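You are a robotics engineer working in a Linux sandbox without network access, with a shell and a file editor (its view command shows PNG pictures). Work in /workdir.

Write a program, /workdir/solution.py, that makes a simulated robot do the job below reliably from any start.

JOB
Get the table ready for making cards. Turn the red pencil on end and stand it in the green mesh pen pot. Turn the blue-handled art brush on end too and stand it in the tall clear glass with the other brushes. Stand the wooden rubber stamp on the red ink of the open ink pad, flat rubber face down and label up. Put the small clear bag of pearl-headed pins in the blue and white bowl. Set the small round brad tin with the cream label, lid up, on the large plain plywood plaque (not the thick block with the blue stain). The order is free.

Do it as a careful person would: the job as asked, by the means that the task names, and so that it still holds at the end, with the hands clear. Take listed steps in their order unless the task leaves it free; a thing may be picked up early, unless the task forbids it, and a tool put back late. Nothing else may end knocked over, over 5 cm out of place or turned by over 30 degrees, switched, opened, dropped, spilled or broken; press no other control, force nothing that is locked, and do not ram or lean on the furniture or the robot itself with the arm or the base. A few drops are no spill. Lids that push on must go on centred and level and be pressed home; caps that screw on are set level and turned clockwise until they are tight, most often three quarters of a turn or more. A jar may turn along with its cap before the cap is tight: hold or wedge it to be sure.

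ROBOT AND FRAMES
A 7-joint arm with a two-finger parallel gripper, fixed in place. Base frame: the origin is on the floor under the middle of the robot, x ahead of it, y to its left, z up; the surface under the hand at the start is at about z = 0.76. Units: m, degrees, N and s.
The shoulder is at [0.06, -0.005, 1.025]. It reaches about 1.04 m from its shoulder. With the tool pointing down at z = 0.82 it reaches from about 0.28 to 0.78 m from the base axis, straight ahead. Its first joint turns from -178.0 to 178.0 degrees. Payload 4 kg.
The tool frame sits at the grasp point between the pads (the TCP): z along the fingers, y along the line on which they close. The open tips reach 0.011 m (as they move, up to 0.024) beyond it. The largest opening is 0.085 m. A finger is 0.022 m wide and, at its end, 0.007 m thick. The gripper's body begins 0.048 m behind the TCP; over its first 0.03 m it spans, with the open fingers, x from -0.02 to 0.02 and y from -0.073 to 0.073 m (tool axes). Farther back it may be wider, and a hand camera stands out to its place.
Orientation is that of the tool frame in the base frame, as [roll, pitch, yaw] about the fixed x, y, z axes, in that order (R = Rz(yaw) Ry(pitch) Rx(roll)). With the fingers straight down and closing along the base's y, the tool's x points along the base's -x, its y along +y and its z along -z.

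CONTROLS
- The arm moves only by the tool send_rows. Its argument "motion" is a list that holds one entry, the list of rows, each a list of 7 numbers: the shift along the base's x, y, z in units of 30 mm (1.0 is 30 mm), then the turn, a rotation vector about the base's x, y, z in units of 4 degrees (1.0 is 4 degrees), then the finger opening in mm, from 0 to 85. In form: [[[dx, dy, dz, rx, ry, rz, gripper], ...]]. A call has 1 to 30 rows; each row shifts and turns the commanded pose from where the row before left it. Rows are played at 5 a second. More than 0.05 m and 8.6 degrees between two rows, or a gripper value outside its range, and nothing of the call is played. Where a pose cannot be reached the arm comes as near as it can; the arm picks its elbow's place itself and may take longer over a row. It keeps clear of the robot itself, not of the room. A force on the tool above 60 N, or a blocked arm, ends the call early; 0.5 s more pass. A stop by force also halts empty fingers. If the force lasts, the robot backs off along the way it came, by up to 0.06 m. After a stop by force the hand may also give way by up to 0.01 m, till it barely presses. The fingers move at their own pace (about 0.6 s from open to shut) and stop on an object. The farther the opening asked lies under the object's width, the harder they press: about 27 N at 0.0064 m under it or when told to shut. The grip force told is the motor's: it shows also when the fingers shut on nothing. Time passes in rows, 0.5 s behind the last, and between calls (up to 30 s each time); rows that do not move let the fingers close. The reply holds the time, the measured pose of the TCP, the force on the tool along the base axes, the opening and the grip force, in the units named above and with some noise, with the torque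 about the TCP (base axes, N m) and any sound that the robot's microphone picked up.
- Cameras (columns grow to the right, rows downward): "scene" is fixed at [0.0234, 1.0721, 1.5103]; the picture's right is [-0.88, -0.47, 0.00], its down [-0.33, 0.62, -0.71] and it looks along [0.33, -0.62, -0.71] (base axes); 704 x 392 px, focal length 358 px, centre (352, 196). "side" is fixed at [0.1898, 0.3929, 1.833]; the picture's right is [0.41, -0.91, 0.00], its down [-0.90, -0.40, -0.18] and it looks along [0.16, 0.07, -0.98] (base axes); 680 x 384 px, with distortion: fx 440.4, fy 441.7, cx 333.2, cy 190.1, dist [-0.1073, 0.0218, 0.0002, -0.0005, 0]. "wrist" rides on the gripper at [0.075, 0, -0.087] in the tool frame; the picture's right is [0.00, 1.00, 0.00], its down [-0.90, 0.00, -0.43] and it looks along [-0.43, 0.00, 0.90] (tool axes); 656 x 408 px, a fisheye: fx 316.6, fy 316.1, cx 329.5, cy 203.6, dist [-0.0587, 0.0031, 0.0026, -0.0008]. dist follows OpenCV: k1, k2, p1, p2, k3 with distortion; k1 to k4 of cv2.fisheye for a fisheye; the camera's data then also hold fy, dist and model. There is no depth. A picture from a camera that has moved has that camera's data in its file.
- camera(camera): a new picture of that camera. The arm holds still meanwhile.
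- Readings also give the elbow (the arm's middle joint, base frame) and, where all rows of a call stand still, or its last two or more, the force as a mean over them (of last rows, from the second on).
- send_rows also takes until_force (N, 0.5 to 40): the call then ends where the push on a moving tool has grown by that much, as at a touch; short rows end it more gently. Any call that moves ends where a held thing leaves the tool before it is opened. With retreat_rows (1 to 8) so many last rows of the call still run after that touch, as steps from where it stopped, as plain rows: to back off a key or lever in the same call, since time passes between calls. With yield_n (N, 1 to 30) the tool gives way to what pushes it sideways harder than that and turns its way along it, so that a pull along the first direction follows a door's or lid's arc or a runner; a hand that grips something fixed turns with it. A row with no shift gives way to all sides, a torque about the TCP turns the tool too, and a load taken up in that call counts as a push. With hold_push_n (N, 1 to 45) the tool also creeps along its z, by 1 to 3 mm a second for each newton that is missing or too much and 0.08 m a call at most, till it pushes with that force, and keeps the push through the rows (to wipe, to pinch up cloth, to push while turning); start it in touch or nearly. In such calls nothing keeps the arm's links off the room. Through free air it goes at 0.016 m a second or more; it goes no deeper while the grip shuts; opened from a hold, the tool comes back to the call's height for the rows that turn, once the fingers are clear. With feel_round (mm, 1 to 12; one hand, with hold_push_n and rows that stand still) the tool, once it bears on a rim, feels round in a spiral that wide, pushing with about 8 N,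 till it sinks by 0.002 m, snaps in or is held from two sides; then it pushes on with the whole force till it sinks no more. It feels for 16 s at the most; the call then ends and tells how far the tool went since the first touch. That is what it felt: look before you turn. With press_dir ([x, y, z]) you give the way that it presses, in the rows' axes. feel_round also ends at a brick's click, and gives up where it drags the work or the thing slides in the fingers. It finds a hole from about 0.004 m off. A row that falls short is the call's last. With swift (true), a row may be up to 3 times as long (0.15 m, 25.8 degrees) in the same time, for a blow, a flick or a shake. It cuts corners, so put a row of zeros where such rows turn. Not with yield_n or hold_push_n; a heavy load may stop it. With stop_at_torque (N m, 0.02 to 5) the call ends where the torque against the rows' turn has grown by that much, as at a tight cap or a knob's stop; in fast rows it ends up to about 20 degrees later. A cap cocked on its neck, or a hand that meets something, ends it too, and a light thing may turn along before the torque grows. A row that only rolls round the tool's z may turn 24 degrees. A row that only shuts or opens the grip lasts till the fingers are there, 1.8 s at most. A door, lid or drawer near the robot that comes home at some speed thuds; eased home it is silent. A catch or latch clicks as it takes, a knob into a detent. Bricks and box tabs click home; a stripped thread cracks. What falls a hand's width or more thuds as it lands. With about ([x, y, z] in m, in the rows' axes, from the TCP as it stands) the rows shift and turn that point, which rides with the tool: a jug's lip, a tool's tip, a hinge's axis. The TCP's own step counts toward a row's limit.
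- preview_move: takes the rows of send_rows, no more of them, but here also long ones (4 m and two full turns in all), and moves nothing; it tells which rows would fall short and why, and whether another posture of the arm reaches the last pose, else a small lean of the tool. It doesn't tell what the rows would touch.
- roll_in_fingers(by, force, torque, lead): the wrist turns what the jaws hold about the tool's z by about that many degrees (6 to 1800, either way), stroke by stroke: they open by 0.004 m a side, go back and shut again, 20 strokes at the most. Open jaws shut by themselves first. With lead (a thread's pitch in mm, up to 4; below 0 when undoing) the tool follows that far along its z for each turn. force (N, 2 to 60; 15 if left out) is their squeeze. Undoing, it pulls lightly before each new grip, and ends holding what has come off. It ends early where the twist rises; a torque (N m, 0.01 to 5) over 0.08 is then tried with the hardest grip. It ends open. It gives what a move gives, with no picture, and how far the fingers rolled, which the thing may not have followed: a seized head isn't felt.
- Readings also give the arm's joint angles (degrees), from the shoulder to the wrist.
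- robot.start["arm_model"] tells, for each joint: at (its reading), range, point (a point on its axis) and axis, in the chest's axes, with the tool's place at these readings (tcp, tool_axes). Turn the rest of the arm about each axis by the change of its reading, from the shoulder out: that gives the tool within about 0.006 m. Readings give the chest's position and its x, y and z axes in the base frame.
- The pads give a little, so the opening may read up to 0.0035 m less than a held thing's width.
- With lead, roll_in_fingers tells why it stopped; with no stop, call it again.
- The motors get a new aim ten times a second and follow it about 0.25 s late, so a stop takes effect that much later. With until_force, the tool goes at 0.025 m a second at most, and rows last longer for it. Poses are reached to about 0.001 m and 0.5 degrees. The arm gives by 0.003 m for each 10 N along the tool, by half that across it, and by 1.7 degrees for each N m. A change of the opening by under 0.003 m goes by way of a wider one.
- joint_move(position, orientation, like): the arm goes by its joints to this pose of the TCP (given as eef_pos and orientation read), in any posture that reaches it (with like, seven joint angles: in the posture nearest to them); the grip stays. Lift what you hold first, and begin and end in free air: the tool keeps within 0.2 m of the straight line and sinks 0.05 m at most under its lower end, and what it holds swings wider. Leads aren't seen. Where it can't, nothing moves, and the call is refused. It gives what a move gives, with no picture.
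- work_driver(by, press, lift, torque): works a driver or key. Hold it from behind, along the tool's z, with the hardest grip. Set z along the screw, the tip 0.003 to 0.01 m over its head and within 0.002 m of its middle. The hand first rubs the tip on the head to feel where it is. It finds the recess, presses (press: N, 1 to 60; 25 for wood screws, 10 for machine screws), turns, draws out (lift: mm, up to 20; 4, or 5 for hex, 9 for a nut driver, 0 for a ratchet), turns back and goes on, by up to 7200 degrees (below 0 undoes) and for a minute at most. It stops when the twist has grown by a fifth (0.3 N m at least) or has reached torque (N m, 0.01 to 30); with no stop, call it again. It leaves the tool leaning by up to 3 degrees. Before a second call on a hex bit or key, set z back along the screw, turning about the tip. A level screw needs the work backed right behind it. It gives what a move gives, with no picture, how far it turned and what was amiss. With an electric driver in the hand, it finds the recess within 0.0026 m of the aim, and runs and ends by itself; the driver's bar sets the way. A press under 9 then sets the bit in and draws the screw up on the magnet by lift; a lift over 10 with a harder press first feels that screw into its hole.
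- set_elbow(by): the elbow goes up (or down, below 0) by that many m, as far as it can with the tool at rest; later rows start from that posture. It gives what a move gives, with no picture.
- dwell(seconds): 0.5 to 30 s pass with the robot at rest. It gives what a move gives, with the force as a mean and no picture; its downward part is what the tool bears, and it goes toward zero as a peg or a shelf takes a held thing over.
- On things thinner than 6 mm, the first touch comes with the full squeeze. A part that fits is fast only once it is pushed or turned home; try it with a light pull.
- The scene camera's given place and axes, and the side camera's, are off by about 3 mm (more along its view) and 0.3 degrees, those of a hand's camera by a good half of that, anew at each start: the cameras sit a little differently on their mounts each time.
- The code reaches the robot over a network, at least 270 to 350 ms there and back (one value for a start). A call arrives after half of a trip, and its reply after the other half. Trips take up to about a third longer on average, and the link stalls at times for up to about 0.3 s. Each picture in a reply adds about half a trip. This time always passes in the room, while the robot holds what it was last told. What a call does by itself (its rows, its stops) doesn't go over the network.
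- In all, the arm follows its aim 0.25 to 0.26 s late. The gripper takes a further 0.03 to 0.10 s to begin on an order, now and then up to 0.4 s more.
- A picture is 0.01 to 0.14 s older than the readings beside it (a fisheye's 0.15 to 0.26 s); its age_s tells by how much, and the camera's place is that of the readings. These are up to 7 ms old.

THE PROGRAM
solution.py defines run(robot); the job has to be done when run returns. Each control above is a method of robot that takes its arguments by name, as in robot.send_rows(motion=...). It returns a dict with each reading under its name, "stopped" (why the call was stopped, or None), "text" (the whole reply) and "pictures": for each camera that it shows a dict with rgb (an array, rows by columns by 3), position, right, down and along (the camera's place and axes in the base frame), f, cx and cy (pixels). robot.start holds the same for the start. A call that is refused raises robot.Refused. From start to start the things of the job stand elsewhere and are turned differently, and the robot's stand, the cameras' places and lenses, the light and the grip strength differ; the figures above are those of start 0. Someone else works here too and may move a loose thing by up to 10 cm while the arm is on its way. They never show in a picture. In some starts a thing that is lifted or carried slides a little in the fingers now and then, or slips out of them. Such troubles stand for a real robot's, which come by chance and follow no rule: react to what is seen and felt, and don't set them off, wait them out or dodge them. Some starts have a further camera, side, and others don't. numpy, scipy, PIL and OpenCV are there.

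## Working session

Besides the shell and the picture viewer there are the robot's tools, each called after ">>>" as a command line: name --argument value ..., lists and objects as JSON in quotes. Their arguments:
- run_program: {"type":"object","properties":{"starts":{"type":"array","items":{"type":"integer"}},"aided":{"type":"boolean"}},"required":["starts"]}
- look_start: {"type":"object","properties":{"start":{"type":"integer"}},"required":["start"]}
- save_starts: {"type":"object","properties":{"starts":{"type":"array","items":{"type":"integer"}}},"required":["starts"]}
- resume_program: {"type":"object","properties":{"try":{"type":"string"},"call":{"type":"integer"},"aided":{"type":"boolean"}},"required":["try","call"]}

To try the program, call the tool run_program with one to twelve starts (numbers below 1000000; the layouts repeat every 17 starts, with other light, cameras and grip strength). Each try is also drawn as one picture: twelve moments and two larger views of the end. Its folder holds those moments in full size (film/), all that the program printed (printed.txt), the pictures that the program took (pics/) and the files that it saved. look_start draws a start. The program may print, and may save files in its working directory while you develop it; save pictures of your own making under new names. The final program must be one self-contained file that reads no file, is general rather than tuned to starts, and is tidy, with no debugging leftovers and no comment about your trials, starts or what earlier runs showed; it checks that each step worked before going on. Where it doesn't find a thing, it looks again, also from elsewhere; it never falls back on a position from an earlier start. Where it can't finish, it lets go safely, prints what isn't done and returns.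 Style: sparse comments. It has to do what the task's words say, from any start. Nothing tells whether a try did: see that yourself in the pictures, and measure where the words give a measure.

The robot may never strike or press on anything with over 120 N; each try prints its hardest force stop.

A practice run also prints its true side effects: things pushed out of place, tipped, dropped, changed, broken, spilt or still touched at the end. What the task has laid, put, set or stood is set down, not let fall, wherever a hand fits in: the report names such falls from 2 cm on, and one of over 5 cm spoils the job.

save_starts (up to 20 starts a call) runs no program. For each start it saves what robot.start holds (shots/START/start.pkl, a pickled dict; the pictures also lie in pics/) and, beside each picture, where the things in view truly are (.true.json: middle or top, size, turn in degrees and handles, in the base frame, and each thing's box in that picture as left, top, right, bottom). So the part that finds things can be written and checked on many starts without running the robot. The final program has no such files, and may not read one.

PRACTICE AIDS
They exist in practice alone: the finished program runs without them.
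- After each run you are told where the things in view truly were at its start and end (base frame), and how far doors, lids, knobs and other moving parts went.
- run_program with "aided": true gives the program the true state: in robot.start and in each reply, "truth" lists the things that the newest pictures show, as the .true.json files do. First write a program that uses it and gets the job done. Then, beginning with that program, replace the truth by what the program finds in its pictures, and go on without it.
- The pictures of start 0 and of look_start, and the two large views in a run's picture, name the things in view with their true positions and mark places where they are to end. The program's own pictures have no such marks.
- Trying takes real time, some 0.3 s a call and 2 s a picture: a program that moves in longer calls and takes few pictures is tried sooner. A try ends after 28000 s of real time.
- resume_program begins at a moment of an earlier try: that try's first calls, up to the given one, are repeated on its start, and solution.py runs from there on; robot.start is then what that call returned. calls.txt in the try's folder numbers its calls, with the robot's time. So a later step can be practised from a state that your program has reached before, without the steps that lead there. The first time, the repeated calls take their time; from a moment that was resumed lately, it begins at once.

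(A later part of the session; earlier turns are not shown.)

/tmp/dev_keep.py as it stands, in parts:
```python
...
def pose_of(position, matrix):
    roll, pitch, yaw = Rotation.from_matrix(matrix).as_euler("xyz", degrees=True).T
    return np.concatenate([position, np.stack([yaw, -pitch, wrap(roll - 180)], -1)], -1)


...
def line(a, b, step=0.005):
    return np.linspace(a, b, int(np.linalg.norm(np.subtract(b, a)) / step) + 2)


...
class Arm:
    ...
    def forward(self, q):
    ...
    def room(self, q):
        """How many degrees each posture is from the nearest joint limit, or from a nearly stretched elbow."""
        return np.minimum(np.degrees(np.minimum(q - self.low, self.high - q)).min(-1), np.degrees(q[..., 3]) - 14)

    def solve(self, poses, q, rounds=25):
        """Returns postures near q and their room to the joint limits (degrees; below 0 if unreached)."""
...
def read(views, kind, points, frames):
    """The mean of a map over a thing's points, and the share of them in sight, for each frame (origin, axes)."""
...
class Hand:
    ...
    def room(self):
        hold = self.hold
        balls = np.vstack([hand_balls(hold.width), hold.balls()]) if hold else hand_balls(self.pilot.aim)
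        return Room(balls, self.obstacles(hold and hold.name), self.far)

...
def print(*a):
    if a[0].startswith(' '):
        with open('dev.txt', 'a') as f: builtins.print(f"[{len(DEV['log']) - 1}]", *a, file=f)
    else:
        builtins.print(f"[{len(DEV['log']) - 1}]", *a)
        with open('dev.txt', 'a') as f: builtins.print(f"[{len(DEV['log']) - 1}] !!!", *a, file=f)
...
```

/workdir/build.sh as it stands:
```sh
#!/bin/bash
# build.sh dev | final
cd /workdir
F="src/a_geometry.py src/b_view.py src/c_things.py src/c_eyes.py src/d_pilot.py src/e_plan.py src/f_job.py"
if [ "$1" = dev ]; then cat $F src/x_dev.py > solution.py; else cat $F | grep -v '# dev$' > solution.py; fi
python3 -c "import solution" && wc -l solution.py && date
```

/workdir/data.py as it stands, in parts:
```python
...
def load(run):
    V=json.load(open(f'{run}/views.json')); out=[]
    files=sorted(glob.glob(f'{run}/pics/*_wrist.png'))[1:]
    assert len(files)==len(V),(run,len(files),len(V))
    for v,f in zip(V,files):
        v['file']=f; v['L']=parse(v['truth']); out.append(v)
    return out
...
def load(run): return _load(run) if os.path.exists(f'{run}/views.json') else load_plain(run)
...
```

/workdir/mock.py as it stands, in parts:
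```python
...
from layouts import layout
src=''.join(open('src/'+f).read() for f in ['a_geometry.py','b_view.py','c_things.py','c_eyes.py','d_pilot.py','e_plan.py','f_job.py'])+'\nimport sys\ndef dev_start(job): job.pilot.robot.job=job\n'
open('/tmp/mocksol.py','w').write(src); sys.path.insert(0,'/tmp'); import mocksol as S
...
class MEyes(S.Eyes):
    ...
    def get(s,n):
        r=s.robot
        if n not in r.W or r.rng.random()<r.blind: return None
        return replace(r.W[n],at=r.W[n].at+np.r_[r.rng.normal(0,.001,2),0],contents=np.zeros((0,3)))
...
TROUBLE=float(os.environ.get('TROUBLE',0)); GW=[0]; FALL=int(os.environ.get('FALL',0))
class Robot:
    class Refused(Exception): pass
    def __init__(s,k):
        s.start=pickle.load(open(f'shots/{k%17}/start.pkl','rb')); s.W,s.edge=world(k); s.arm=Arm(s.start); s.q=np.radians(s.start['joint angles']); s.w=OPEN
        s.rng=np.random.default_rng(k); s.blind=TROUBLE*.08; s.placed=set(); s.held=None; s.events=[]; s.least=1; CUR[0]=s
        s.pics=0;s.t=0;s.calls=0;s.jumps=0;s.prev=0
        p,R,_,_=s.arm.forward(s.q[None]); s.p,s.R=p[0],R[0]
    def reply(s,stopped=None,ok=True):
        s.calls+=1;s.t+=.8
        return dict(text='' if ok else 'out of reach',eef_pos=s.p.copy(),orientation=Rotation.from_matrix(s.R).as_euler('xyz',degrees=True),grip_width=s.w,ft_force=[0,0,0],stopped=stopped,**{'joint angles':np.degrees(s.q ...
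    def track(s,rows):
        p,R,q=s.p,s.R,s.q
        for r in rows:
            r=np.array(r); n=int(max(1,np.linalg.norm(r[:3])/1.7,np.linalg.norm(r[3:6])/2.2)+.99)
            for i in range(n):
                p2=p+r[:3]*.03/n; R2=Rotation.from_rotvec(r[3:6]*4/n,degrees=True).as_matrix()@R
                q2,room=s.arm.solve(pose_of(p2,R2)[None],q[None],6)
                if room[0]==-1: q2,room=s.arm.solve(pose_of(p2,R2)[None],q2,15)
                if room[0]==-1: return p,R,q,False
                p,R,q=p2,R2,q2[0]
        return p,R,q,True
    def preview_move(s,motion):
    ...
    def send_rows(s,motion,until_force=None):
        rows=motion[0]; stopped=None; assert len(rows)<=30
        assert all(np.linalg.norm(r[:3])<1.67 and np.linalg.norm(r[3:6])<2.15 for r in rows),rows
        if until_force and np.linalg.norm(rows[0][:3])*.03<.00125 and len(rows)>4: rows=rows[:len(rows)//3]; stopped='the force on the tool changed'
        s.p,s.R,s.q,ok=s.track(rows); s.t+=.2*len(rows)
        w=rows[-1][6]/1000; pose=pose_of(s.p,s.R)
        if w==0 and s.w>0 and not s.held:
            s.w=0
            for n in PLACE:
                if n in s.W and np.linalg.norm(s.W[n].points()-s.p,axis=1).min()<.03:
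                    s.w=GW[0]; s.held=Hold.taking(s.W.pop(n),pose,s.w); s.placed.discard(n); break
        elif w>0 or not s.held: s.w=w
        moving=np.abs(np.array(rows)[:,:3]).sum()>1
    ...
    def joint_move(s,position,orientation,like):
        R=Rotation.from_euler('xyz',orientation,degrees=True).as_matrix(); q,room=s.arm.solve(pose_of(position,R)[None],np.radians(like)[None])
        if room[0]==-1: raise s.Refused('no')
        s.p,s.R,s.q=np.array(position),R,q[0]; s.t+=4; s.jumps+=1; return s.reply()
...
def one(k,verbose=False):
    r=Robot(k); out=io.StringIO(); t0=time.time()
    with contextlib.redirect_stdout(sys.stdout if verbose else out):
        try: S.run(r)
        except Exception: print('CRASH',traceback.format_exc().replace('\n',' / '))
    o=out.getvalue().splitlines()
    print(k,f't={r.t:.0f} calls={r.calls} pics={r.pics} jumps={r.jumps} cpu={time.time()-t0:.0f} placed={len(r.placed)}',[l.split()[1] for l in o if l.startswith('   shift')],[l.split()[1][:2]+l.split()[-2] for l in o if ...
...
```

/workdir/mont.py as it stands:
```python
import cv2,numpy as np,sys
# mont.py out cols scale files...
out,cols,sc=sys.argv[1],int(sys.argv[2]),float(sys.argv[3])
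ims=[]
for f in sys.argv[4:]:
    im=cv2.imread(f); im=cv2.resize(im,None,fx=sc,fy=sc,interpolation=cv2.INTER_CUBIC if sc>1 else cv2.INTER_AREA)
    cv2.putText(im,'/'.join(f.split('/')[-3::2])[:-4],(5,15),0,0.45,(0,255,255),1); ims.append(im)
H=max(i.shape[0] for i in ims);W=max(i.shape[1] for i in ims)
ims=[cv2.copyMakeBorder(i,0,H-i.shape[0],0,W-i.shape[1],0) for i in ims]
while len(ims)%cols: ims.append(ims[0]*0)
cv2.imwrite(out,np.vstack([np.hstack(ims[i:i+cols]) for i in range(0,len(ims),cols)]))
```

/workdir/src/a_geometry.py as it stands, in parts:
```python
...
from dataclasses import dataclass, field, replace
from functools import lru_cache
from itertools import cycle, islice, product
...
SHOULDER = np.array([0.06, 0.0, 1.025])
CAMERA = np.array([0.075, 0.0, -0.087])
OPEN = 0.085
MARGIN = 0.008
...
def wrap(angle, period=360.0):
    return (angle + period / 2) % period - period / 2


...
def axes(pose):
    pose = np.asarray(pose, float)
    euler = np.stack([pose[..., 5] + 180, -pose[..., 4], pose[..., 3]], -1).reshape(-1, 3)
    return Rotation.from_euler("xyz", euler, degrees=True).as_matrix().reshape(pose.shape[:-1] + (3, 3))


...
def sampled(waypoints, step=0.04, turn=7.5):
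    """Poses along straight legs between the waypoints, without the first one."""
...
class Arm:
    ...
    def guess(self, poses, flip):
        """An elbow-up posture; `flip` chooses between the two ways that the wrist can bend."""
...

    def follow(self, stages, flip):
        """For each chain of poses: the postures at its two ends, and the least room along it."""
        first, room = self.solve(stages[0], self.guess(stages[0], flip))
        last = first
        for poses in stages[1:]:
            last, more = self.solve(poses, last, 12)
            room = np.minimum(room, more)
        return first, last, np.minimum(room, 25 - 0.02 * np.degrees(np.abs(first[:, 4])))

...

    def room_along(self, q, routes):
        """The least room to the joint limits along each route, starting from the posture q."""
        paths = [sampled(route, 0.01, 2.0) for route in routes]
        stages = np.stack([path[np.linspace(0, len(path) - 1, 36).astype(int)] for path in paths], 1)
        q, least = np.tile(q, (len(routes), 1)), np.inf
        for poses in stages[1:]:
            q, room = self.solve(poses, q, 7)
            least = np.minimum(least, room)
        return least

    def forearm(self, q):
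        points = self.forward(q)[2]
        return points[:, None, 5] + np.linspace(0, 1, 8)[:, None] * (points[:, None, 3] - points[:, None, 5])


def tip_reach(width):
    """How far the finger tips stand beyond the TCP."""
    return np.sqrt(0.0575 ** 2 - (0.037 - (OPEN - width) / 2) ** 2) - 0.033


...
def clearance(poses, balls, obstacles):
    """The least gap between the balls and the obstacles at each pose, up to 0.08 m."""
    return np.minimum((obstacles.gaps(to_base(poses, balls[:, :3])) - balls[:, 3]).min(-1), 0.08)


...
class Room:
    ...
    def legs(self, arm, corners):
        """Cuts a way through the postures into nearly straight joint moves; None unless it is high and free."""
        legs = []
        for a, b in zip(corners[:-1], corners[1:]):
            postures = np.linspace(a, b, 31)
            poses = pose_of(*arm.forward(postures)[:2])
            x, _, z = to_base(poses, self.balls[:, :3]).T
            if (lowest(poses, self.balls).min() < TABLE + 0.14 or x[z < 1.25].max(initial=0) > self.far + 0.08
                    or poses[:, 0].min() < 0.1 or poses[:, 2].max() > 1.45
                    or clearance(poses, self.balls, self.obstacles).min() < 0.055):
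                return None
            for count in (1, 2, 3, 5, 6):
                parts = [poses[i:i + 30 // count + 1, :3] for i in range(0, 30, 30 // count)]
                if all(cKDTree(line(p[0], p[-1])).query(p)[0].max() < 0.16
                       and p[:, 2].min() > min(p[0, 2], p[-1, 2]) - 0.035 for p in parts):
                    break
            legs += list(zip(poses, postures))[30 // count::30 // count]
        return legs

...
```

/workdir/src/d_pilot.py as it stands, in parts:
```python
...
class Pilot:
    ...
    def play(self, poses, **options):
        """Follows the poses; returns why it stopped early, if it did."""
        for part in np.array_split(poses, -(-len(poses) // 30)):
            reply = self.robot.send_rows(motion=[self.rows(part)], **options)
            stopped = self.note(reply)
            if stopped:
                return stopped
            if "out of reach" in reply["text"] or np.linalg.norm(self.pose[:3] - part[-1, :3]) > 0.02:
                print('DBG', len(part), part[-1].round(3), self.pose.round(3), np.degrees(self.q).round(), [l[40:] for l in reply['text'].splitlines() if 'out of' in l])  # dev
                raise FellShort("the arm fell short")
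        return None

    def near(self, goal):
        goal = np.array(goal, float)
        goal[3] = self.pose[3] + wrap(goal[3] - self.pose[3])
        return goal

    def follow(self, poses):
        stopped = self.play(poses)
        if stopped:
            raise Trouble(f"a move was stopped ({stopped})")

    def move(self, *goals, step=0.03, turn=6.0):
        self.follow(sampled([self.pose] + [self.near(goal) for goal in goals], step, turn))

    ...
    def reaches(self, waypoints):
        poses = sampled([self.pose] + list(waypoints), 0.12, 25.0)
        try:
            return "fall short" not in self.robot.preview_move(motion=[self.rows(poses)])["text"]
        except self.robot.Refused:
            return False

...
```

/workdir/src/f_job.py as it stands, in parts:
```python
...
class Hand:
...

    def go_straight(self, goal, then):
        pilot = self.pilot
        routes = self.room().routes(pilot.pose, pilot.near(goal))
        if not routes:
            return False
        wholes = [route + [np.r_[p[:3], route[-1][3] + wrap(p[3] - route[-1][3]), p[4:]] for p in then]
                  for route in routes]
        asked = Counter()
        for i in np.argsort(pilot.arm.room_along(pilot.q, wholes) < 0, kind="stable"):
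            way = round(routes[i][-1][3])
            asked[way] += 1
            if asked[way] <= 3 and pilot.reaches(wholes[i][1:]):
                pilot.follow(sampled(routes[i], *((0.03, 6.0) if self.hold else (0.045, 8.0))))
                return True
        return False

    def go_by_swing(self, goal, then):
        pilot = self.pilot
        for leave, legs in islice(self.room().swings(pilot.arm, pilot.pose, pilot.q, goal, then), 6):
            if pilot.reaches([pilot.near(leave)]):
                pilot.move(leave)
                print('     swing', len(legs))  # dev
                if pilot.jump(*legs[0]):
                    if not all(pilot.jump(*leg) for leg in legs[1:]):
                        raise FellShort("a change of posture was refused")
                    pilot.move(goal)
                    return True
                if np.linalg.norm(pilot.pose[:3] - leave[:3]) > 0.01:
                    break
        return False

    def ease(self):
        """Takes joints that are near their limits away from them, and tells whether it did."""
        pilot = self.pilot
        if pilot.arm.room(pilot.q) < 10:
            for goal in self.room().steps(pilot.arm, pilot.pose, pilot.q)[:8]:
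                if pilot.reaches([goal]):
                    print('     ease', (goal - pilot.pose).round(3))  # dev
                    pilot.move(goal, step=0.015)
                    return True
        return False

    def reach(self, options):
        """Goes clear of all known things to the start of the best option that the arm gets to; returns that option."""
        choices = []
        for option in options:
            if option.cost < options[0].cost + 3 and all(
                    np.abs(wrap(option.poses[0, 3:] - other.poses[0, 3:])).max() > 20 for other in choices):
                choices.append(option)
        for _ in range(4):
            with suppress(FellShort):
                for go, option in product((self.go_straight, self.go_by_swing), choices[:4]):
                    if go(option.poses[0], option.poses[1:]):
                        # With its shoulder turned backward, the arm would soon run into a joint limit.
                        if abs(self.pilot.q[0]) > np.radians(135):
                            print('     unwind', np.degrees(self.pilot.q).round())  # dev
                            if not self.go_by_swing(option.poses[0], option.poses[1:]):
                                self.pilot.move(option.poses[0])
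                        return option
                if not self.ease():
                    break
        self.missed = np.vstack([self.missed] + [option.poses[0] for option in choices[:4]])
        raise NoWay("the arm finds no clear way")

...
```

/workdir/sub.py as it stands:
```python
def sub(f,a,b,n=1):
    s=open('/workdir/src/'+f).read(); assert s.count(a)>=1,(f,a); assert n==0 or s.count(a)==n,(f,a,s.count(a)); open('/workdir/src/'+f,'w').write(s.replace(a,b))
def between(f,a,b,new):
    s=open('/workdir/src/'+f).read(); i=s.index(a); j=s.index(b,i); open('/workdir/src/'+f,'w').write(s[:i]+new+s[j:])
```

>>> run_program --starts '[1]'

```text
start 1: the program ran to its end; ended at 12 s after 8 calls; force stops 0; side effects: none; picture: runs/030_start1/film.png
truly, at the start (base frame, m): pencil middle [0.249, 0.319, 0.764], turned 161.0 degrees; pen pot middle [0.463, 0.382, 0.809], turned 179.0 degrees; art brush middle [0.394, 0.182, 0.765], turned 85.0 degrees; tall glass middle [0.53, 0.155, 0.835], turned -138.0 degrees; rubber stamp middle [0.635, 0.406, 0.774], turned 28.0 degrees; ink pad top [0.762, 0.323, 0.774], turned -58.0 degrees; bag of pearl pins middle [0.494, 0.523, 0.783], turned 30.0 degrees; cereal bowl middle [0.406, 0.78, 0.79], turned -169.0 degrees; round brad tin middle [0.606, 0.522, 0.769], turned -138.0 degrees; plywood plaque middle [0.213, 0.427, 0.764], turned 86.0 degrees; art brush middle [0.519, 0.137, 0.886], turned -120.0 degrees; art brush middle [0.531, 0.133, 0.886], turned -89.0 degrees; art brush middle [0.55, 0.153, 0.884], turned -44.0 degrees
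truly, at the end (base frame, m): pencil middle [0.249, 0.319, 0.764], turned 161.0 degrees; pen pot middle [0.463, 0.382, 0.809], turned 179.0 degrees; art brush middle [0.394, 0.182, 0.765], turned 85.0 degrees; tall glass middle [0.53, 0.155, 0.835], turned -138.0 degrees; rubber stamp middle [0.635, 0.406, 0.774], turned 28.0 degrees; ink pad top [0.762, 0.323, 0.774], turned -58.0 degrees; bag of pearl pins middle [0.494, 0.523, 0.783], turned 30.0 degrees; cereal bowl middle [0.406, 0.78, 0.79], turned -169.0 degrees; round brad tin middle [0.606, 0.522, 0.769], turned -138.0 degrees; plywood plaque middle [0.213, 0.427, 0.764], turned 86.0 degrees
True [  0.27   0.27   1.1  128.76  33.21  21.48]
True [ 0.21  0.28  1.15 67.96 22.93 75.72]
DBG refused it found no way there; nothing moved
False [  0.24   0.27   1.25  52.85 -16.62 114.37]
True [ 0.21  0.31  1.17 64.23 18.34 89.59]
True [  0.22   0.33   1.2   62.79  12.74 102.43]
True [  0.23   0.34   1.22  63.62   6.74 115.19]
```

```bash
cd /workdir; ./build.sh dev; ls runs/030_start1/pics; python3 mont.py v/m.png 2 1 $(ls runs/030_start1/pics/*wrist.png | tail -2); cat $(ls runs/030_start1/pics/*wrist.json | tail -2)
```

```text
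1860 solution.py
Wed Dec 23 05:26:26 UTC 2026
000_scene.json
000_scene.png
000_side.json
000_side.png
000_wrist.json
000_wrist.png
005_wrist.json
005_wrist.png
010_wrist.json
010_wrist.png
{"position": [0.3096, 0.3066, 1.1985], "right": [0.3725, 0.2625, -0.8901], "down": [0.0597, -0.964, -0.2593], "along": [-0.9261, 0.0434, -0.3747], "f": 316.6, "cx": 329.5, "cy": 203.6, "fy": 316.1, "dist": [-0.0587, 0.0031, 0.0026, -0.0008], "model": "fisheye", "age_s": 0.184}{"position": [0.3395, 0.3754, 1.1943], "right": [-0.3348, 0.2865, -0.8976], "down": [-0.0392, -0.956, -0.2905], "along": [-0.9415, -0.0622, 0.3313], "f": 316.6, "cx": 329.5, "cy": 203.6, "fy": 316.1, "dist": [-0.0587, 0.0031, 0.0026, -0.0008], "model": "fisheye", "age_s": 0.186}
```

View /workdir/v/m.png

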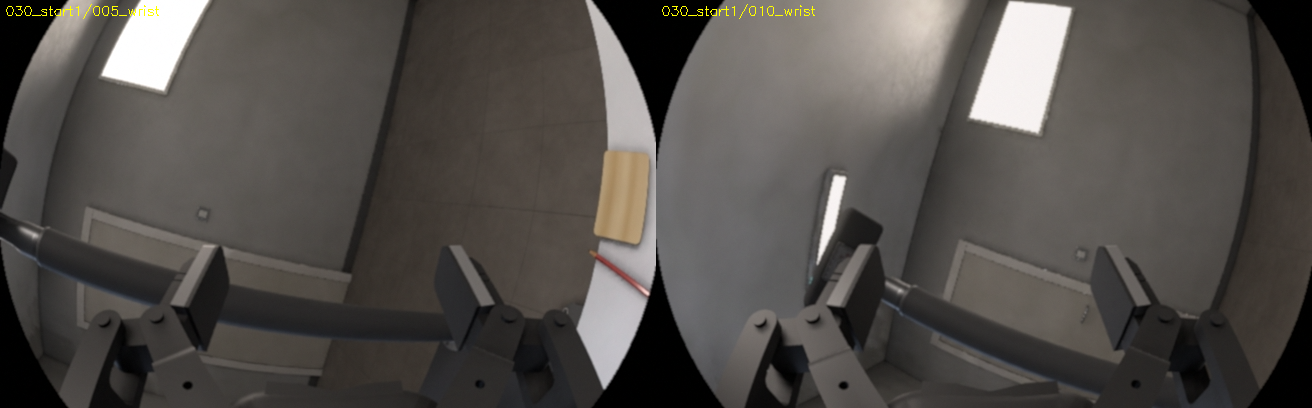

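```bash
cd /workdir; python3 - <<'E'
import json,numpy as np,cv2
np.set_printoptions(suppress=True,precision=3)
for f,P in (('010',[(249,293),(194,210),(226,228),(149,300),(330,335),(340,322),(335,350)]),('005',[(40,245),(15,160),(300,300),(300,330)])):
    c=json.load(open(f'runs/030_start1/pics/{f}_wrist.json')); K=np.array([[c['f'],0,c['cx']],[0,c['fy'],c['cy']],[0,0,1]])
    for u,v in P:
        x,y=cv2.fisheye.undistortPoints(np.array([[[u,v]]],float),K,np.array(c['dist']))[0,0]
        d=x*np.array(c['right'])+y*np.array(c['down'])+np.array(c['along']); p=np.array(c['position'])
        print(f,u,v,[p+d*(X-p[0])/d[0] for X in(-.056,-.03)])
E
```

```text
010 249 293 [array([-0.056,  0.18 ,  1.417]), array([-0.03 ,  0.193,  1.403])]
010 194 210 [array([-0.056,  0.267,  1.566]), array([-0.03 ,  0.274,  1.541])]
010 226 228 [array([-0.056,  0.262,  1.487]), array([-0.03 ,  0.27 ,  1.468])]
010 149 300 [array([-0.056,  0.042,  1.654]), array([-0.03 ,  0.064,  1.624])]
010 330 335 [array([-0.056,  0.174,  1.277]), array([-0.03 ,  0.187,  1.271])]
010 340 322 [array([-0.056,  0.199,  1.27 ]), array([-0.03 ,  0.211,  1.265])]
010 335 350 [array([-0.056,  0.154,  1.263]), array([-0.03 ,  0.169,  1.258])]
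005 40 245 [array([-0.056,  0.171,  1.416]), array([-0.03 ,  0.181,  1.401])]
005 15 160 [array([-0.056,  0.264,  1.491]), array([-0.03 ,  0.267,  1.471])]
005 300 300 [array([-0.056,  0.195,  1.055]), array([-0.03 ,  0.203,  1.065])]
005 300 330 [array([-0.056,  0.152,  1.044]), array([-0.03 ,  0.163,  1.055])]
```

```bash
cd /workdir; sed -n 120,150p mock.py; cat sub.py; grep -n "room\b\|room(" src/*.py | grep -v "self.room()" | cut -c1-160
```

```text
    o=out.getvalue().splitlines()
    print(k,f't={r.t:.0f} calls={r.calls} pics={r.pics} jumps={r.jumps} cpu={time.time()-t0:.0f} placed={len(r.placed)}',[l.split()[1] for l in o if l.startswith('   shift')],[l.split()[1][:2]+l.split()[-2] for l in o if l.startswith('   grip')],r.events,[l[:600] for l in o if l[0]!=' ' and not l.startswith('All')],flush=True)
if __name__=='__main__':
    a=sys.argv[1:]
    if len(a)==1: one(int(a[0]),True)
    else:
        from multiprocessing import Pool
        Pool(2).map(one,range(int(a[0]),int(a[1])),1)
def sub(f,a,b,n=1):
    s=open('/workdir/src/'+f).read(); assert s.count(a)>=1,(f,a); assert n==0 or s.count(a)==n,(f,a,s.count(a)); open('/workdir/src/'+f,'w').write(s.replace(a,b))
def between(f,a,b,new):
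    s=open('/workdir/src/'+f).read(); i=s.index(a); j=s.index(b,i); open('/workdir/src/'+f,'w').write(s[:i]+new+s[j:])
src/a_geometry.py:166:    def room(self, q):
src/a_geometry.py:171:        """Returns postures near q and their room to the joint limits (degrees; below 0 if unreached)."""
src/a_geometry.py:189:        return q, np.where(np.linalg.norm(error, axis=1) < 0.003, self.room(q), -1.0)
src/a_geometry.py:192:        """For each chain of poses: the postures at its two ends, and the least room along it."""
src/a_geometry.py:193:        first, room = self.solve(stages[0], self.guess(stages[0], flip))
src/a_geometry.py:197:            room = np.minimum(room, more)
src/a_geometry.py:198:        return first, last, np.minimum(room, 25 - 0.02 * np.degrees(np.abs(first[:, 4])))
src/a_geometry.py:201:        """As follow, with the wrist bent the way that leaves more room."""
src/a_geometry.py:207:        """The least room to the joint limits along each route, starting from the posture q."""
src/a_geometry.py:212:            q, room = self.solve(poses, q, 7)
src/a_geometry.py:213:            least = np.minimum(least, room)
src/a_geometry.py:325:        """Small free moves that leave the joints more room, the best first."""
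src/a_geometry.py:331:        return [goals[i] for i in np.argsort(-rooms) if rooms[i] > arm.room(q) + 2
src/a_geometry.py:340:            postures, room = arm.solve(pose + part * (poses - pose), postures, 10)
src/a_geometry.py:341:            fits = fits & (room > 2)
src/a_geometry.py:367:        enough = np.clip(max(room[0] for _, _, room in chains), 0, 10)
src/a_geometry.py:368:        arrivals = [gate for first, _, room in chains if room[0] >= enough for gate in self.gates(arm, goal, first[0])]
src/c_things.py:45:# The room that the brushes in the glass may take up, till they have been looked at.
src/f_job.py:28:    def room(self):
src/f_job.py:67:        if pilot.arm.room(pilot.q) < 10:
src/f_job.py:98:        """Keeps the options that are in reach and leave the hand room, the best first."""
src/f_job.py:106:        for option, room, forearm in zip(options, rooms, arm.forearm(postures)):
src/f_job.py:107:            if room < 3:
src/f_job.py:119:            cost = max(0, 15 - room) / 6 + 130 * max(0, 0.02 - gap) + 200 * max(0, 0.015 - close) + 10 * beyond
src/f_job.py:421:            raise NoWay(f"there is no room to take the {name} and bring it to its place")
```

```bash
cd /workdir; export OMP_NUM_THREADS=1 OPENBLAS_NUM_THREADS=1; python3 - <<'E'
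s=open('mock.py').read()
s=s.replace("""                q2,room=s.arm.solve(pose_of(p2,R2)[None],q[None],6)
                if room[0]==-1: q2,room=s.arm.solve(pose_of(p2,R2)[None],q2,15)
                if room[0]==-1: return p,R,q,False
                p,R,q=p2,R2,q2[0]
""","""                q2=simik(s.arm,p2,R2,q)
                if q2 is None: return p,R,q,False
                m,h,sw,low=body(s.arm,q2)
                if h<0 and h<body(s.arm,q)[1]:
                    if real: s.events.append('HEAD')
                    return p,R,q,False
                if real: s.mast=min(s.mast,m); s.sw=max(s.sw,sw); s.low=min(s.low,low)
                p,R,q=p2,R2,q2
""")
s=s.replace("def track(s,rows):","def track(s,rows,real=False):").replace("s.p,s.R,s.q,ok=s.track(rows)","s.p,s.R,s.q,ok=s.track(rows,True)")
s=s.replace("s.pics=0;s.t=0","s.mast=1;s.sw=0;s.low=9;s.pics=0;s.t=0")
s=s.replace("jumps={r.jumps} ","jumps={r.jumps} mast={r.mast:.3f} sw={r.sw:.0f} low={r.low:.2f} ")
s=s.replace("class Robot:","""def simik(arm,p,R,q):
    for i in range(14):
        pos,M,pts,d=arm.forward(q[None]); e=np.r_[p-pos[0],.3*Rotation.from_matrix(R@M[0].T).as_rotvec()]
        if np.linalg.norm(e)<.0005: return q
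        J=np.concatenate([np.cross(d,pos[:,None]-pts),.3*d],2)[0].T; free=np.ones(7)
        for k in range(3):
            Jf=J*free; st=Jf.T@np.linalg.solve(Jf@Jf.T+1e-4*np.eye(6),e)
            bad=((q>=arm.high-1e-6)&(st>0))|((q<=arm.low+1e-6)&(st<0))
            if not bad.any(): break
            free[bad]=0
        q=np.clip(q+np.clip(st,-.2,.2),arm.low,arm.high)
    return q if np.linalg.norm(e)<.003 else None
HEAD=line([-.056,.08,1.52],[-.056,.26,1.52],.02)
def body(arm,q):
    _,_,pts,d=arm.forward(q[None]); x=pts[0]; L=np.vstack([line(x[1],x[3],.03),line(x[3],x[5],.03)])
    return np.linalg.norm(L[:,:2]-[-.056,.17],axis=1).min()-.07, np.linalg.norm(L[:,None]-HEAD,axis=2).min()-.11, np.degrees(np.arcsin(abs(d[0,3,2]))), x[3,2]
class Robot:""")
s=s.replace("src=''.join(open('src/'+f)","src=''.join(open(os.environ.get('SRC','src')+'/'+f)")
open('mock.py','w').write(s)
E
time python3 mock.py 0 17 2>&1 | cut -c1-330
```

```text
1 t=341 calls=143 pics=68 jumps=4 mast=-0.066 sw=56 low=1.09 cpu=23 placed=5 ['brush'] ['st1.53', 'ti0.0', 'ba2.36', 'br0.51', 'pe2.26'] [] []
0 t=311 calls=135 pics=68 jumps=0 mast=0.028 sw=51 low=1.15 cpu=24 placed=5 ['brush'] ['st1.29', 'ti0.16', 'ba3.54', 'br3.28', 'pe1.14'] [] []
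2 t=282 calls=122 pics=64 jumps=2 mast=-0.062 sw=72 low=0.90 cpu=14 placed=5 [] ['st0.5', 'ti0.32', 'ba1.98', 'br0.25', 'pe0.08'] [] []
3 t=324 calls=140 pics=68 jumps=2 mast=0.028 sw=90 low=1.00 cpu=20 placed=5 ['brush'] ['st0.61', 'ti0.0', 'ba1.97', 'br0.3', 'pe0.03'] [] []
5 t=327 calls=138 pics=68 jumps=2 mast=-0.066 sw=58 low=1.11 cpu=21 placed=5 ['brush'] ['st1.71', 'ti0.18', 'ba2.56', 'br0.65', 'pe0.28'] [] []
4 t=348 calls=147 pics=73 jumps=4 mast=-0.068 sw=51 low=1.09 cpu=31 placed=5 ['brush'] ['st3.64', 'ti0.0', 'ba3.1', 'br0.45', 'pe1.72'] [] []
7 t=285 calls=121 pics=64 jumps=2 mast=-0.064 sw=71 low=1.10 cpu=12 placed=5 [] ['st0.67', 'ti0.18', 'ba2.57', 'br0.25', 'pe0.23'] [] []
6 t=300 calls=133 pics=68 jumps=0 mast=-0.010 sw=55 low=1.15 cpu=18 placed=5 ['brush'] ['st0.73', 'ti0.0', 'ba4.9', 'br0.83', 'pe0.28'] [] []
8 t=290 calls=122 pics=64 jumps=2 mast=0.057 sw=53 low=1.14 cpu=17 placed=5 [] ['st3.28', 'ti0.0', 'ba2.74', 'br1.56', 'pe0.17'] [] []
9 t=316 calls=136 pics=68 jumps=0 mast=-0.060 sw=83 low=1.04 cpu=33 placed=5 ['brush'] ['st3.53', 'ti0.18', 'ba2.29', 'br0.47', 'pe0.03'] ['HEAD'] ["DBG 22 [ 0.465  0.311  1.134 55.293 21.25   0.   ] [ 0.421  0.317  1.134 24.146 38.125  0.   ] [131.  26. 113. 105. -32.  49.  12.] ['']"]
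10 t=368 calls=167 pics=76 jumps=0 mast=-0.066 sw=88 low=0.98 cpu=37 placed=5 ['stamp', 'brush', 'pencil'] ['st1.78', 'ti0.18', 'ba2.8', 'br0.58', 'pe0.23'] [] []
11 t=304 calls=134 pics=68 jumps=0 mast=-0.039 sw=82 low=1.07 cpu=29 placed=5 ['pencil'] ['st1.09', 'ti0.18', 'ba5.06', 'br0.5', 'pe0.54'] [] []
12 t=316 calls=139 pics=68 jumps=3 mast=-0.001 sw=59 low=1.13 cpu=18 placed=5 ['brush'] ['st0.76', 'ti0.25', 'ba1.88', 'br0.75', 'pe0.03'] [] []
13 t=322 calls=139 pics=68 jumps=2 mast=0.015 sw=61 low=1.11 cpu=16 placed=5 ['brush'] ['st0.91', 'ti0.0', 'ba1.99', 'br0.45', 'pe0.63'] [] []
14 t=336 calls=144 pics=68 jumps=5 mast=0.034 sw=59 low=1.07 cpu=15 placed=5 ['brush'] ['st1.62', 'ti0.0', 'ba2.5', 'br0.5', 'pe0.23'] [] []
16 t=300 calls=133 pics=68 jumps=0 mast=0.077 sw=37 low=1.18 cpu=21 placed=5 ['brush'] ['st2.9', 'ti0.0', 'ba1.98', 'br1.47', 'pe0.08'] [] []
15 t=396 calls=172 pics=76 jumps=3 mast=0.065 sw=71 low=1.10 cpu=33 placed=5 ['stamp', 'brush', 'pencil'] ['st0.69', 'ti0.0', 'ba1.98', 'br1.99', 'pe0.23'] [] []
real	3m13.821s
user	6m17.003s
sys	0m0.230s
```

```bash
cd /workdir; export OMP_NUM_THREADS=1 OPENBLAS_NUM_THREADS=1; python3 - <<'E'
from sub import *
sub('a_geometry.py','''CAMERA = np.array([0.075, 0.0, -0.087])
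''','''MAST = np.array([-0.056, 0.17])
CAMERA = np.array([0.075, 0.0, -0.087])
''')
between('a_geometry.py','    def room(self, q):','    def follow(self, stages, flip):','''    def mast_gap(self, q):
        """How far the arm is from the robot's mast and from the head on top of it."""
        links = self.links(q)
        head = np.r_[MAST, 1.52] + np.clip(links - np.r_[MAST, 0], [0, -0.09, 0], [0, 0.09, 0])
        return np.minimum(np.linalg.norm(links[..., :2] - MAST, axis=2) - 0.07,
                          np.linalg.norm(links - head, axis=2) - 0.115).min(1)

    def room(self, q):
        """How many degrees each posture is from a joint limit, a stretched or far-leaning elbow, or the mast."""
        lean = np.arcsin(np.abs(self.forward(q)[3][:, 3, 2]))
        rooms = [np.minimum(q - self.low, self.high - q).min(1), q[:, 3] - 0.245, 0.96 - lean, self.mast_gap(q) / 0.2]
        return np.degrees(np.min(rooms, axis=0))

    def solve(self, poses, q, rounds=25, tidy=True):
        """Returns postures near q and their room (below 0 if unreached); `tidy` ones keep away from the limits."""
        goal = axes(poses)
        ease = np.radians([95, 25, 25, 20, 25, 20, 25])
        q = np.clip(q, self.low, self.high)
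        for i in range(rounds + 1):
            position, matrix, points, directions = self.forward(q)
            error = np.hstack([poses[:, :3] - position,
                               0.3 * Rotation.from_matrix(goal @ np.swapaxes(matrix, 1, 2)).as_rotvec()])
            if i == rounds:
                break
            jac = np.concatenate([np.cross(directions, position[:, None] - points), 0.3 * directions], 2)
            pull = np.maximum(self.low + ease - q, 0) - np.maximum(q - self.high + ease, 0)
            pull[:, 2] -= 0.1 * q[:, 2]
            pull *= 0.4 * (tidy and i < rounds - 3)
            left = error - np.einsum("nij,ni->nj", jac, pull)
            damped = np.swapaxes(jac, 1, 2) @ jac + 3e-4 * np.eye(6)
            step = pull + (jac @ np.linalg.solve(damped, left[..., None]))[..., 0]
            q = np.clip(q + np.clip(step, -0.3, 0.3), self.low, self.high)
        return q, np.where(np.linalg.norm(error, axis=1) < 0.003, self.room(q), -90.0)

''')
between('a_geometry.py','    def room_along(self, q, routes):','def tip_reach','''    def room_along(self, q, routes):
        """The least room along each route from the posture q, as the robot takes it: with the least joint motion."""
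        paths = [sampled(route, 0.01, 2.0) for route in routes]
        stages = np.stack([path[np.linspace(0, len(path) - 1, 48).astype(int)] for path in paths], 1)
        q, least = np.tile(q, (len(routes), 1)), np.inf
        for poses in stages[1:]:
            q, room = self.solve(poses, q, 4, tidy=False)
            least = np.minimum(least, room)
        return least

    def links(self, q):
        """Eight points along the upper arm and eight along the forearm."""
        joints = self.forward(q)[2][:, [1, 3, 5]]
        return np.hstack([np.linspace(joints[:, i], joints[:, i + 1], 8, axis=1) for i in (0, 1)])


''')
sub('a_geometry.py','rooms[i] > arm.room(q) + 2','rooms[i] > arm.room(q[None])[0] + 2')
sub('a_geometry.py','''                    or clearance(poses, self.balls, self.obstacles).min() < 0.055):''','''                    or clearance(poses, self.balls, self.obstacles).min() < 0.055
                    or arm.mast_gap(postures).min() < min(0.005, arm.mast_gap(a[None])[0] - 0.003)):''')
sub('f_job.py','zip(options, rooms, arm.forearm(postures))','zip(options, rooms, arm.links(postures)[:, 8:])')
sub('f_job.py','pilot.arm.room(pilot.q) < 10','pilot.arm.room(pilot.q[None])[0] < 10')
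between('f_job.py','    def go_straight(self, goal, then):','    def go_by_swing','''    def go_straight(self, goal, then, least=2.0):
        """Takes the shortest free route that leaves the arm `least` room, and tells whether there was one."""
        pilot = self.pilot
        routes = self.room().routes(pilot.pose, pilot.near(goal))
        if not routes:
            return False
        wholes = [route + [np.r_[p[:3], route[-1][3] + wrap(p[3] - route[-1][3]), p[4:]] for p in then]
                  for route in routes]
        rooms, asked = pilot.arm.room_along(pilot.q, wholes), Counter()
        for i in np.argsort(-np.minimum(rooms, 4), kind="stable"):
            way = round(routes[i][-1][3])
            asked[way] += 1
            if rooms[i] >= least and asked[way] <= 3 and pilot.reaches(wholes[i][1:]):
                if least < 0: print('     wild', rooms[i].round())  # dev
                pilot.follow(sampled(routes[i], *((0.03, 6.0) if self.hold else (0.045, 8.0))))
                return True
        return False

''')
between('f_job.py','        for _ in range(4):\n            with suppress(FellShort):','        self.missed = np.vstack([self.missed] + [option','''        kinds = ((0, self.go_straight), (1, self.go_by_swing), (9, partial(self.go_straight, least=-90)))
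        attempts = sorted(product(kinds, choices[:4]), key=lambda attempt: attempt[0][0] + attempt[1].cost)
        for _ in range(4):
            with suppress(FellShort):
                for (_, go), option in attempts:
                    if go(option.poses[0], option.poses[1:]):
                        self.unwind(option)
                        return option
                if not self.ease():
                    break
''')
sub('f_job.py','''    def ease(self):''','''    def unwind(self, option):
        """Changes the posture at the start of an option if the arm has drifted into one that leaves it little room."""
        pilot = self.pilot
        ahead = [pilot.pose] + [pilot.near(pose) for pose in option.poses]
        if abs(pilot.q[0]) > np.radians(135) or pilot.arm.room_along(pilot.q, [ahead])[0] < 0:
            print('     unwind', np.degrees(self.pilot.q).round())  # dev
            if not self.go_by_swing(option.poses[0], option.poses[1:]):
                pilot.move(option.poses[0])

    def ease(self):''')
sub('a_geometry.py','from functools import lru_cache','from functools import lru_cache, partial')
sub('d_pilot.py','''            if stopped:
                return stopped
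            if "out of reach" in reply["text"] or''','''            if stopped and "robot's body" not in stopped:
                return stopped
            if stopped or "out of reach" in reply["text"] or''')
s=open('mock.py').read()
s=s.replace("if room[0]==-1: raise s.Refused('no')","if room[0]==-90: raise s.Refused('no')")
s=s.replace("[l.split()[1] for l in o if l.startswith('   shift')]","'wild',sum('wild' in l for l in o),'unw',sum('unwind' in l for l in o),[l.split()[1] for l in o if l.startswith('   shift')]")
open('mock.py','w').write(s)
E
grep -n "np.linalg.norm(pilot.pose\[:3\] - leave" src/f_job.py; time python3 mock.py 0 17 2>&1 | cut -c1-330
```

```text
62:                if np.linalg.norm(pilot.pose[:3] - leave[:3]) > 0.01:
1 t=335 calls=145 pics=68 jumps=7 mast=0.032 sw=33 low=1.17 cpu=23 placed=5 wild 0 unw 0 ['brush'] ['st1.54', 'ti0.0', 'ba2.36', 'br0.56', 'pe2.34'] [] []
0 t=310 calls=136 pics=68 jumps=1 mast=0.033 sw=47 low=1.15 cpu=23 placed=5 wild 0 unw 0 ['brush'] ['st1.29', 'ti0.17', 'ba3.55', 'br3.28', 'pe1.19'] [] []
2 t=295 calls=123 pics=64 jumps=2 mast=0.019 sw=36 low=1.16 cpu=16 placed=5 wild 0 unw 0 [] ['st0.5', 'ti0.32', 'ba1.98', 'br0.4', 'pe0.08'] [] []
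3 t=321 calls=138 pics=68 jumps=0 mast=0.028 sw=74 low=1.13 cpu=24 placed=5 wild 2 unw 1 ['brush'] ['st0.61', 'ti0.0', 'ba1.97', 'br0.3', 'pe0.03'] [] []
5 t=322 calls=139 pics=68 jumps=3 mast=0.026 sw=46 low=1.13 cpu=22 placed=5 wild 0 unw 0 ['brush'] ['st1.71', 'ti0.18', 'ba2.56', 'br0.65', 'pe0.28'] [] []
4 t=345 calls=144 pics=73 jumps=3 mast=0.007 sw=52 low=1.16 cpu=34 placed=5 wild 0 unw 0 ['brush'] ['st3.64', 'ti0.0', 'ba3.1', 'br0.45', 'pe1.81'] [] []
7 t=280 calls=120 pics=64 jumps=1 mast=0.028 sw=52 low=1.13 cpu=14 placed=5 wild 0 unw 0 [] ['st0.67', 'ti0.18', 'ba2.57', 'br0.25', 'pe0.23'] [] []
6 t=313 calls=135 pics=68 jumps=0 mast=0.014 sw=51 low=1.15 cpu=21 placed=5 wild 0 unw 0 ['brush'] ['st0.73', 'ti0.0', 'ba4.9', 'br0.83', 'pe0.28'] [] []
8 t=295 calls=122 pics=64 jumps=1 mast=0.056 sw=53 low=1.14 cpu=18 placed=5 wild 0 unw 1 [] ['st3.29', 'ti0.0', 'ba2.74', 'br1.55', 'pe0.27'] [] []
9 t=328 calls=140 pics=68 jumps=2 mast=0.035 sw=50 low=1.13 cpu=35 placed=5 wild 0 unw 0 ['brush'] ['st3.53', 'ti0.18', 'ba2.29', 'br0.47', 'pe0.03'] [] ["DBG 23 [  0.51    0.29    0.869 -60.     38.      0.   ] [ 0.423  0.202  1.026 29.057 20.927  0.   ] [106.   5.  84. 114. -10.  45.  12.] ['']"]
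10 t=382 calls=172 pics=76 jumps=3 mast=-0.007 sw=46 low=1.14 cpu=38 placed=5 wild 0 unw 0 ['stamp', 'brush', 'pencil'] ['st1.78', 'ti0.0', 'ba2.85', 'br0.51', 'pe0.23'] [] []
11 t=344 calls=149 pics=68 jumps=10 mast=0.013 sw=48 low=1.17 cpu=31 placed=5 wild 0 unw 0 ['pencil'] ['st1.09', 'ti0.18', 'ba5.06', 'br0.5', 'pe0.53'] [] []
12 t=310 calls=135 pics=68 jumps=0 mast=0.044 sw=48 low=1.15 cpu=21 placed=5 wild 0 unw 0 ['brush'] ['st0.76', 'ti0.25', 'ba1.88', 'br0.75', 'pe0.03'] [] []
13 t=344 calls=144 pics=68 jumps=5 mast=0.013 sw=52 low=1.07 cpu=20 placed=5 wild 1 unw 0 ['brush'] ['st0.91', 'ti0.0', 'ba1.99', 'br0.75', 'pe0.79'] [] []
14 t=316 calls=139 pics=68 jumps=3 mast=0.025 sw=48 low=1.17 cpu=17 placed=5 wild 0 unw 0 ['brush'] ['st1.62', 'ti0.0', 'ba2.5', 'br0.5', 'pe0.23'] [] []
16 t=316 calls=135 pics=68 jumps=0 mast=0.007 sw=50 low=1.16 cpu=22 placed=5 wild 0 unw 0 ['brush'] ['st2.9', 'ti0.0', 'ba1.98', 'br1.47', 'pe0.18'] [] []
15 t=405 calls=176 pics=76 jumps=6 mast=0.025 sw=51 low=1.18 cpu=33 placed=5 wild 0 unw 0 ['stamp', 'brush', 'pencil'] ['st0.69', 'ti0.0', 'ba1.98', 'br1.9', 'pe0.23'] [] []
real	3m29.866s
user	6m49.757s
sys	0m0.183s
```

```bash
cd /workdir; export OMP_NUM_THREADS=1 OPENBLAS_NUM_THREADS=1; python3 - <<'E'
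from sub import *
sub('a_geometry.py','def solve(self, poses, q, rounds=25, tidy=True):','def solve(self, poses, q, rounds=25, tidy=False):')
sub('a_geometry.py','''"""Returns postures near q and their room (below 0 if unreached); `tidy` ones keep away from the limits."""''','''"""Returns the postures nearest to q, or `tidy` ones away from the limits, and their room (-90 if unreached)."""''')
sub('a_geometry.py','self.solve(poses, q, 4, tidy=False)','self.solve(poses, q, 4)')
sub('a_geometry.py','self.solve(stages[0], self.guess(stages[0], flip))','self.solve(stages[0], self.guess(stages[0], flip), tidy=True)')
sub('a_geometry.py','''"""The least room along each route from the posture q, as the robot takes it: with the least joint motion."""''','''"""The least room along each route, starting from the posture q."""''')
E
grep -n "solve(" src/*.py; sed -i 's/q,room=s.arm.solve(pose_of(position,R)\[None\],np.radians(like)\[None\])/q,room=s.arm.solve(pose_of(position,R)[None],np.radians(like)[None],12)/' mock.py; time python3 mock.py 0 34 2>&1 | cut -c1-300
```

```text
src/a_geometry.py:180:    def solve(self, poses, q, rounds=25, tidy=False):
src/a_geometry.py:197:            step = pull + (jac @ np.linalg.solve(damped, left[..., None]))[..., 0]
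src/a_geometry.py:203:        first, room = self.solve(stages[0], self.guess(stages[0], flip), tidy=True)
src/a_geometry.py:206:            last, more = self.solve(poses, last, 12)
src/a_geometry.py:222:            q, room = self.solve(poses, q, 4)
src/a_geometry.py:341:        rooms = arm.solve(goals, np.tile(q, (len(goals), 1)))[1]
src/a_geometry.py:351:            postures, room = arm.solve(pose + part * (poses - pose), postures, 10)
1 t=335 calls=145 pics=68 jumps=7 mast=0.032 sw=33 low=1.17 cpu=23 placed=5 wild 0 unw 0 ['brush'] ['st1.54', 'ti0.0', 'ba2.36', 'br0.56', 'pe2.34'] [] []
0 t=310 calls=136 pics=68 jumps=1 mast=0.033 sw=48 low=1.15 cpu=23 placed=5 wild 0 unw 0 ['brush'] ['st1.29', 'ti0.17', 'ba3.55', 'br3.28', 'pe1.19'] [] []
2 t=295 calls=123 pics=64 jumps=2 mast=0.018 sw=36 low=1.16 cpu=16 placed=5 wild 0 unw 0 [] ['st0.5', 'ti0.32', 'ba1.98', 'br0.4', 'pe0.08'] [] []
3 t=332 calls=143 pics=68 jumps=4 mast=0.053 sw=44 low=1.18 cpu=21 placed=5 wild 0 unw 0 ['brush'] ['st0.61', 'ti0.0', 'ba1.97', 'br0.3', 'pe0.03'] [] []
5 t=322 calls=139 pics=68 jumps=3 mast=0.024 sw=46 low=1.13 cpu=22 placed=5 wild 0 unw 0 ['brush'] ['st1.71', 'ti0.18', 'ba2.56', 'br0.65', 'pe0.28'] [] []
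4 t=346 calls=144 pics=73 jumps=3 mast=0.007 sw=52 low=1.16 cpu=34 placed=5 wild 0 unw 0 ['brush'] ['st3.64', 'ti0.0', 'ba3.1', 'br0.46', 'pe1.81'] [] []
7 t=281 calls=120 pics=64 jumps=1 mast=0.023 sw=52 low=1.13 cpu=14 placed=5 wild 0 unw 0 [] ['st0.67', 'ti0.18', 'ba2.57', 'br0.3', 'pe0.23'] [] []
6 t=313 calls=135 pics=68 jumps=0 mast=0.014 sw=51 low=1.15 cpu=21 placed=5 wild 0 unw 0 ['brush'] ['st0.73', 'ti0.0', 'ba4.9', 'br0.83', 'pe0.28'] [] []
8 t=295 calls=122 pics=64 jumps=1 mast=0.056 sw=53 low=1.14 cpu=19 placed=5 wild 0 unw 1 [] ['st3.29', 'ti0.0', 'ba2.74', 'br1.55', 'pe0.27'] [] []
9 t=355 calls=144 pics=68 jumps=2 mast=-0.063 sw=52 low=1.14 cpu=39 placed=5 wild 0 unw 2 ['brush'] ['st3.53', 'ti0.18', 'ba2.29', 'br0.47', 'pe0.03'] [] ["DBG 23 [  0.51    0.29    0.869 -60.     38.      0.   ] [ 0.423  0.202  1.026 29.057 20.927  0.   ] [106.   5.  84. 114. -10.  45.  12.] ['']"]
10 t=386 calls=173 pics=76 jumps=4 mast=0.026 sw=46 low=1.14 cpu=40 placed=5 wild 0 unw 0 ['stamp', 'brush', 'pencil'] ['st1.78', 'ti0.0', 'ba2.85', 'br0.51', 'pe0.23'] [] []
11 t=316 calls=138 pics=68 jumps=2 mast=0.013 sw=53 low=1.15 cpu=32 placed=5 wild 0 unw 0 ['pencil'] ['st1.09', 'ti0.18', 'ba5.15', 'br0.5', 'pe0.53'] [] []
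12 t=310 calls=135 pics=68 jumps=0 mast=0.044 sw=48 low=1.15 cpu=22 placed=5 wild 0 unw 0 ['brush'] ['st0.76', 'ti0.25', 'ba1.88', 'br0.75', 'pe0.03'] [] []
13 t=344 calls=144 pics=68 jumps=5 mast=0.012 sw=52 low=1.07 cpu=21 placed=5 wild 1 unw 0 ['brush'] ['st0.91', 'ti0.0', 'ba1.99', 'br0.75', 'pe0.79'] [] []
14 t=316 calls=139 pics=68 jumps=3 mast=0.025 sw=48 low=1.17 cpu=18 placed=5 wild 0 unw 0 ['brush'] ['st1.62', 'ti0.0', 'ba2.5', 'br0.5', 'pe0.23'] [] []
16 t=316 calls=135 pics=68 jumps=0 mast=0.007 sw=50 low=1.16 cpu=23 placed=5 wild 0 unw 0 ['brush'] ['st2.9', 'ti0.0', 'ba1.98', 'br1.47', 'pe0.18'] [] []
15 t=404 calls=176 pics=76 jumps=6 mast=0.068 sw=51 low=1.18 cpu=36 placed=5 wild 0 unw 0 ['stamp', 'brush', 'pencil'] ['st0.69', 'ti0.0', 'ba1.98', 'br1.91', 'pe0.23'] [] []
18 t=339 calls=146 pics=68 jumps=8 mast=0.022 sw=51 low=1.15 cpu=26 placed=5 wild 0 unw 0 ['brush'] ['st1.76', 'ti0.0', 'ba2.48', 'br0.82', 'pe0.18'] [] []
17 t=323 calls=137 pics=81 jumps=0 mast=0.035 sw=41 low=1.13 cpu=43 placed=4 wild 0 unw 0 ['brush'] ['st1.13', 'ti0.18', 'br0.3', 'pe0.08'] [] ['bag: there is no room to take the bag and bring it to its place', 'bag: there is no room to take the bag and bring it to its place', 'bag: there is no room
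19 t=321 calls=140 pics=68 jumps=1 mast=0.034 sw=49 low=1.14 cpu=22 placed=5 wild 0 unw 1 ['pencil'] ['st0.87', 'ti0.2', 'ba2.91', 'br0.3', 'pe0.38'] [] []
20 t=310 calls=137 pics=68 jumps=2 mast=0.066 sw=48 low=1.16 cpu=22 placed=5 wild 0 unw 0 ['brush'] ['st2.41', 'ti0.0', 'ba1.97', 'br0.2', 'pe0.03'] [] []
22 t=293 calls=125 pics=64 jumps=5 mast=0.016 sw=51 low=1.12 cpu=25 placed=5 wild 0 unw 0 [] ['st2.78', 'ti1.4', 'ba5.2', 'br0.3', 'pe0.08'] [] []
21 t=354 calls=147 pics=68 jumps=5 mast=0.014 sw=51 low=1.16 cpu=37 placed=5 wild 0 unw 1 ['brush'] ['st4.05', 'ti0.0', 'ba2.18', 'br0.77', 'pe0.08'] [] []
24 t=276 calls=121 pics=64 jumps=2 mast=0.025 sw=52 low=1.12 cpu=16 placed=5 wild 0 unw 0 [] ['st2.68', 'ti0.18', 'ba2.56', 'br2.79', 'pe0.76'] [] []
23 t=297 calls=125 pics=64 jumps=5 mast=0.019 sw=50 low=1.13 cpu=17 placed=5 wild 0 unw 0 [] ['st1.22', 'ti0.0', 'ba2.37', 'br0.8', 'pe0.28'] [] []
26 t=308 calls=132 pics=79 jumps=6 mast=0.022 sw=55 low=1.12 cpu=30 placed=4 wild 0 unw 0 [] ['st2.5', 'ba2.9', 'br0.35', 'pe1.27'] [] ['tin: there is no room to take the tin and bring it to its place', 'tin: there is no room to take the tin and bring it to its place', 'tin: there is no room to take
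25 t=320 calls=135 pics=68 jumps=0 mast=0.018 sw=42 low=1.20 cpu=33 placed=5 wild 0 unw 0 ['bag'] ['st4.12', 'ti0.0', 'ba1.97', 'br0.4', 'pe0.08'] [] []
27 t=278 calls=120 pics=64 jumps=2 mast=0.035 sw=54 low=1.13 cpu=17 placed=5 wild 0 unw 0 [] ['st3.45', 'ti0.18', 'ba1.98', 'br0.57', 'pe1.95'] [] []
28 t=289 calls=120 pics=64 jumps=1 mast=0.013 sw=41 low=1.18 cpu=19 placed=5 wild 0 unw 0 [] ['st1.28', 'ti0.18', 'ba2.47', 'br1.24', 'pe0.13'] [] []
30 t=318 calls=138 pics=68 jumps=2 mast=0.020 sw=44 low=1.17 cpu=22 placed=5 wild 0 unw 0 ['brush'] ['st0.66', 'ti0.0', 'ba3.56', 'br0.45', 'pe0.63'] [] []
29 t=334 calls=141 pics=68 jumps=6 mast=-0.002 sw=49 low=1.17 cpu=36 placed=5 wild 0 unw 0 ['stamp'] ['st1.6', 'ti0.0', 'ba1.87', 'br0.65', 'pe0.03'] [] []
31 t=284 calls=121 pics=64 jumps=2 mast=0.009 sw=39 low=1.17 cpu=15 placed=5 wild 0 unw 0 [] ['st1.5', 'ti0.0', 'ba1.98', 'br0.41', 'pe0.23'] [] []
33 t=281 calls=120 pics=64 jumps=1 mast=0.021 sw=51 low=1.15 cpu=15 placed=5 wild 0 unw 1 [] ['st0.51', 'ti0.0', 'ba2.8', 'br0.5', 'pe0.43'] [] []
32 t=357 calls=151 pics=72 jumps=0 mast=0.040 sw=52 low=1.13 cpu=38 placed=5 wild 1 unw 0 ['stamp', 'brush'] ['st1.73', 'ti0.18', 'ba1.97', 'br0.3', 'pe0.03'] [] []
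real	7m19.385s
user	14m14.531s
sys	0m0.254s
```

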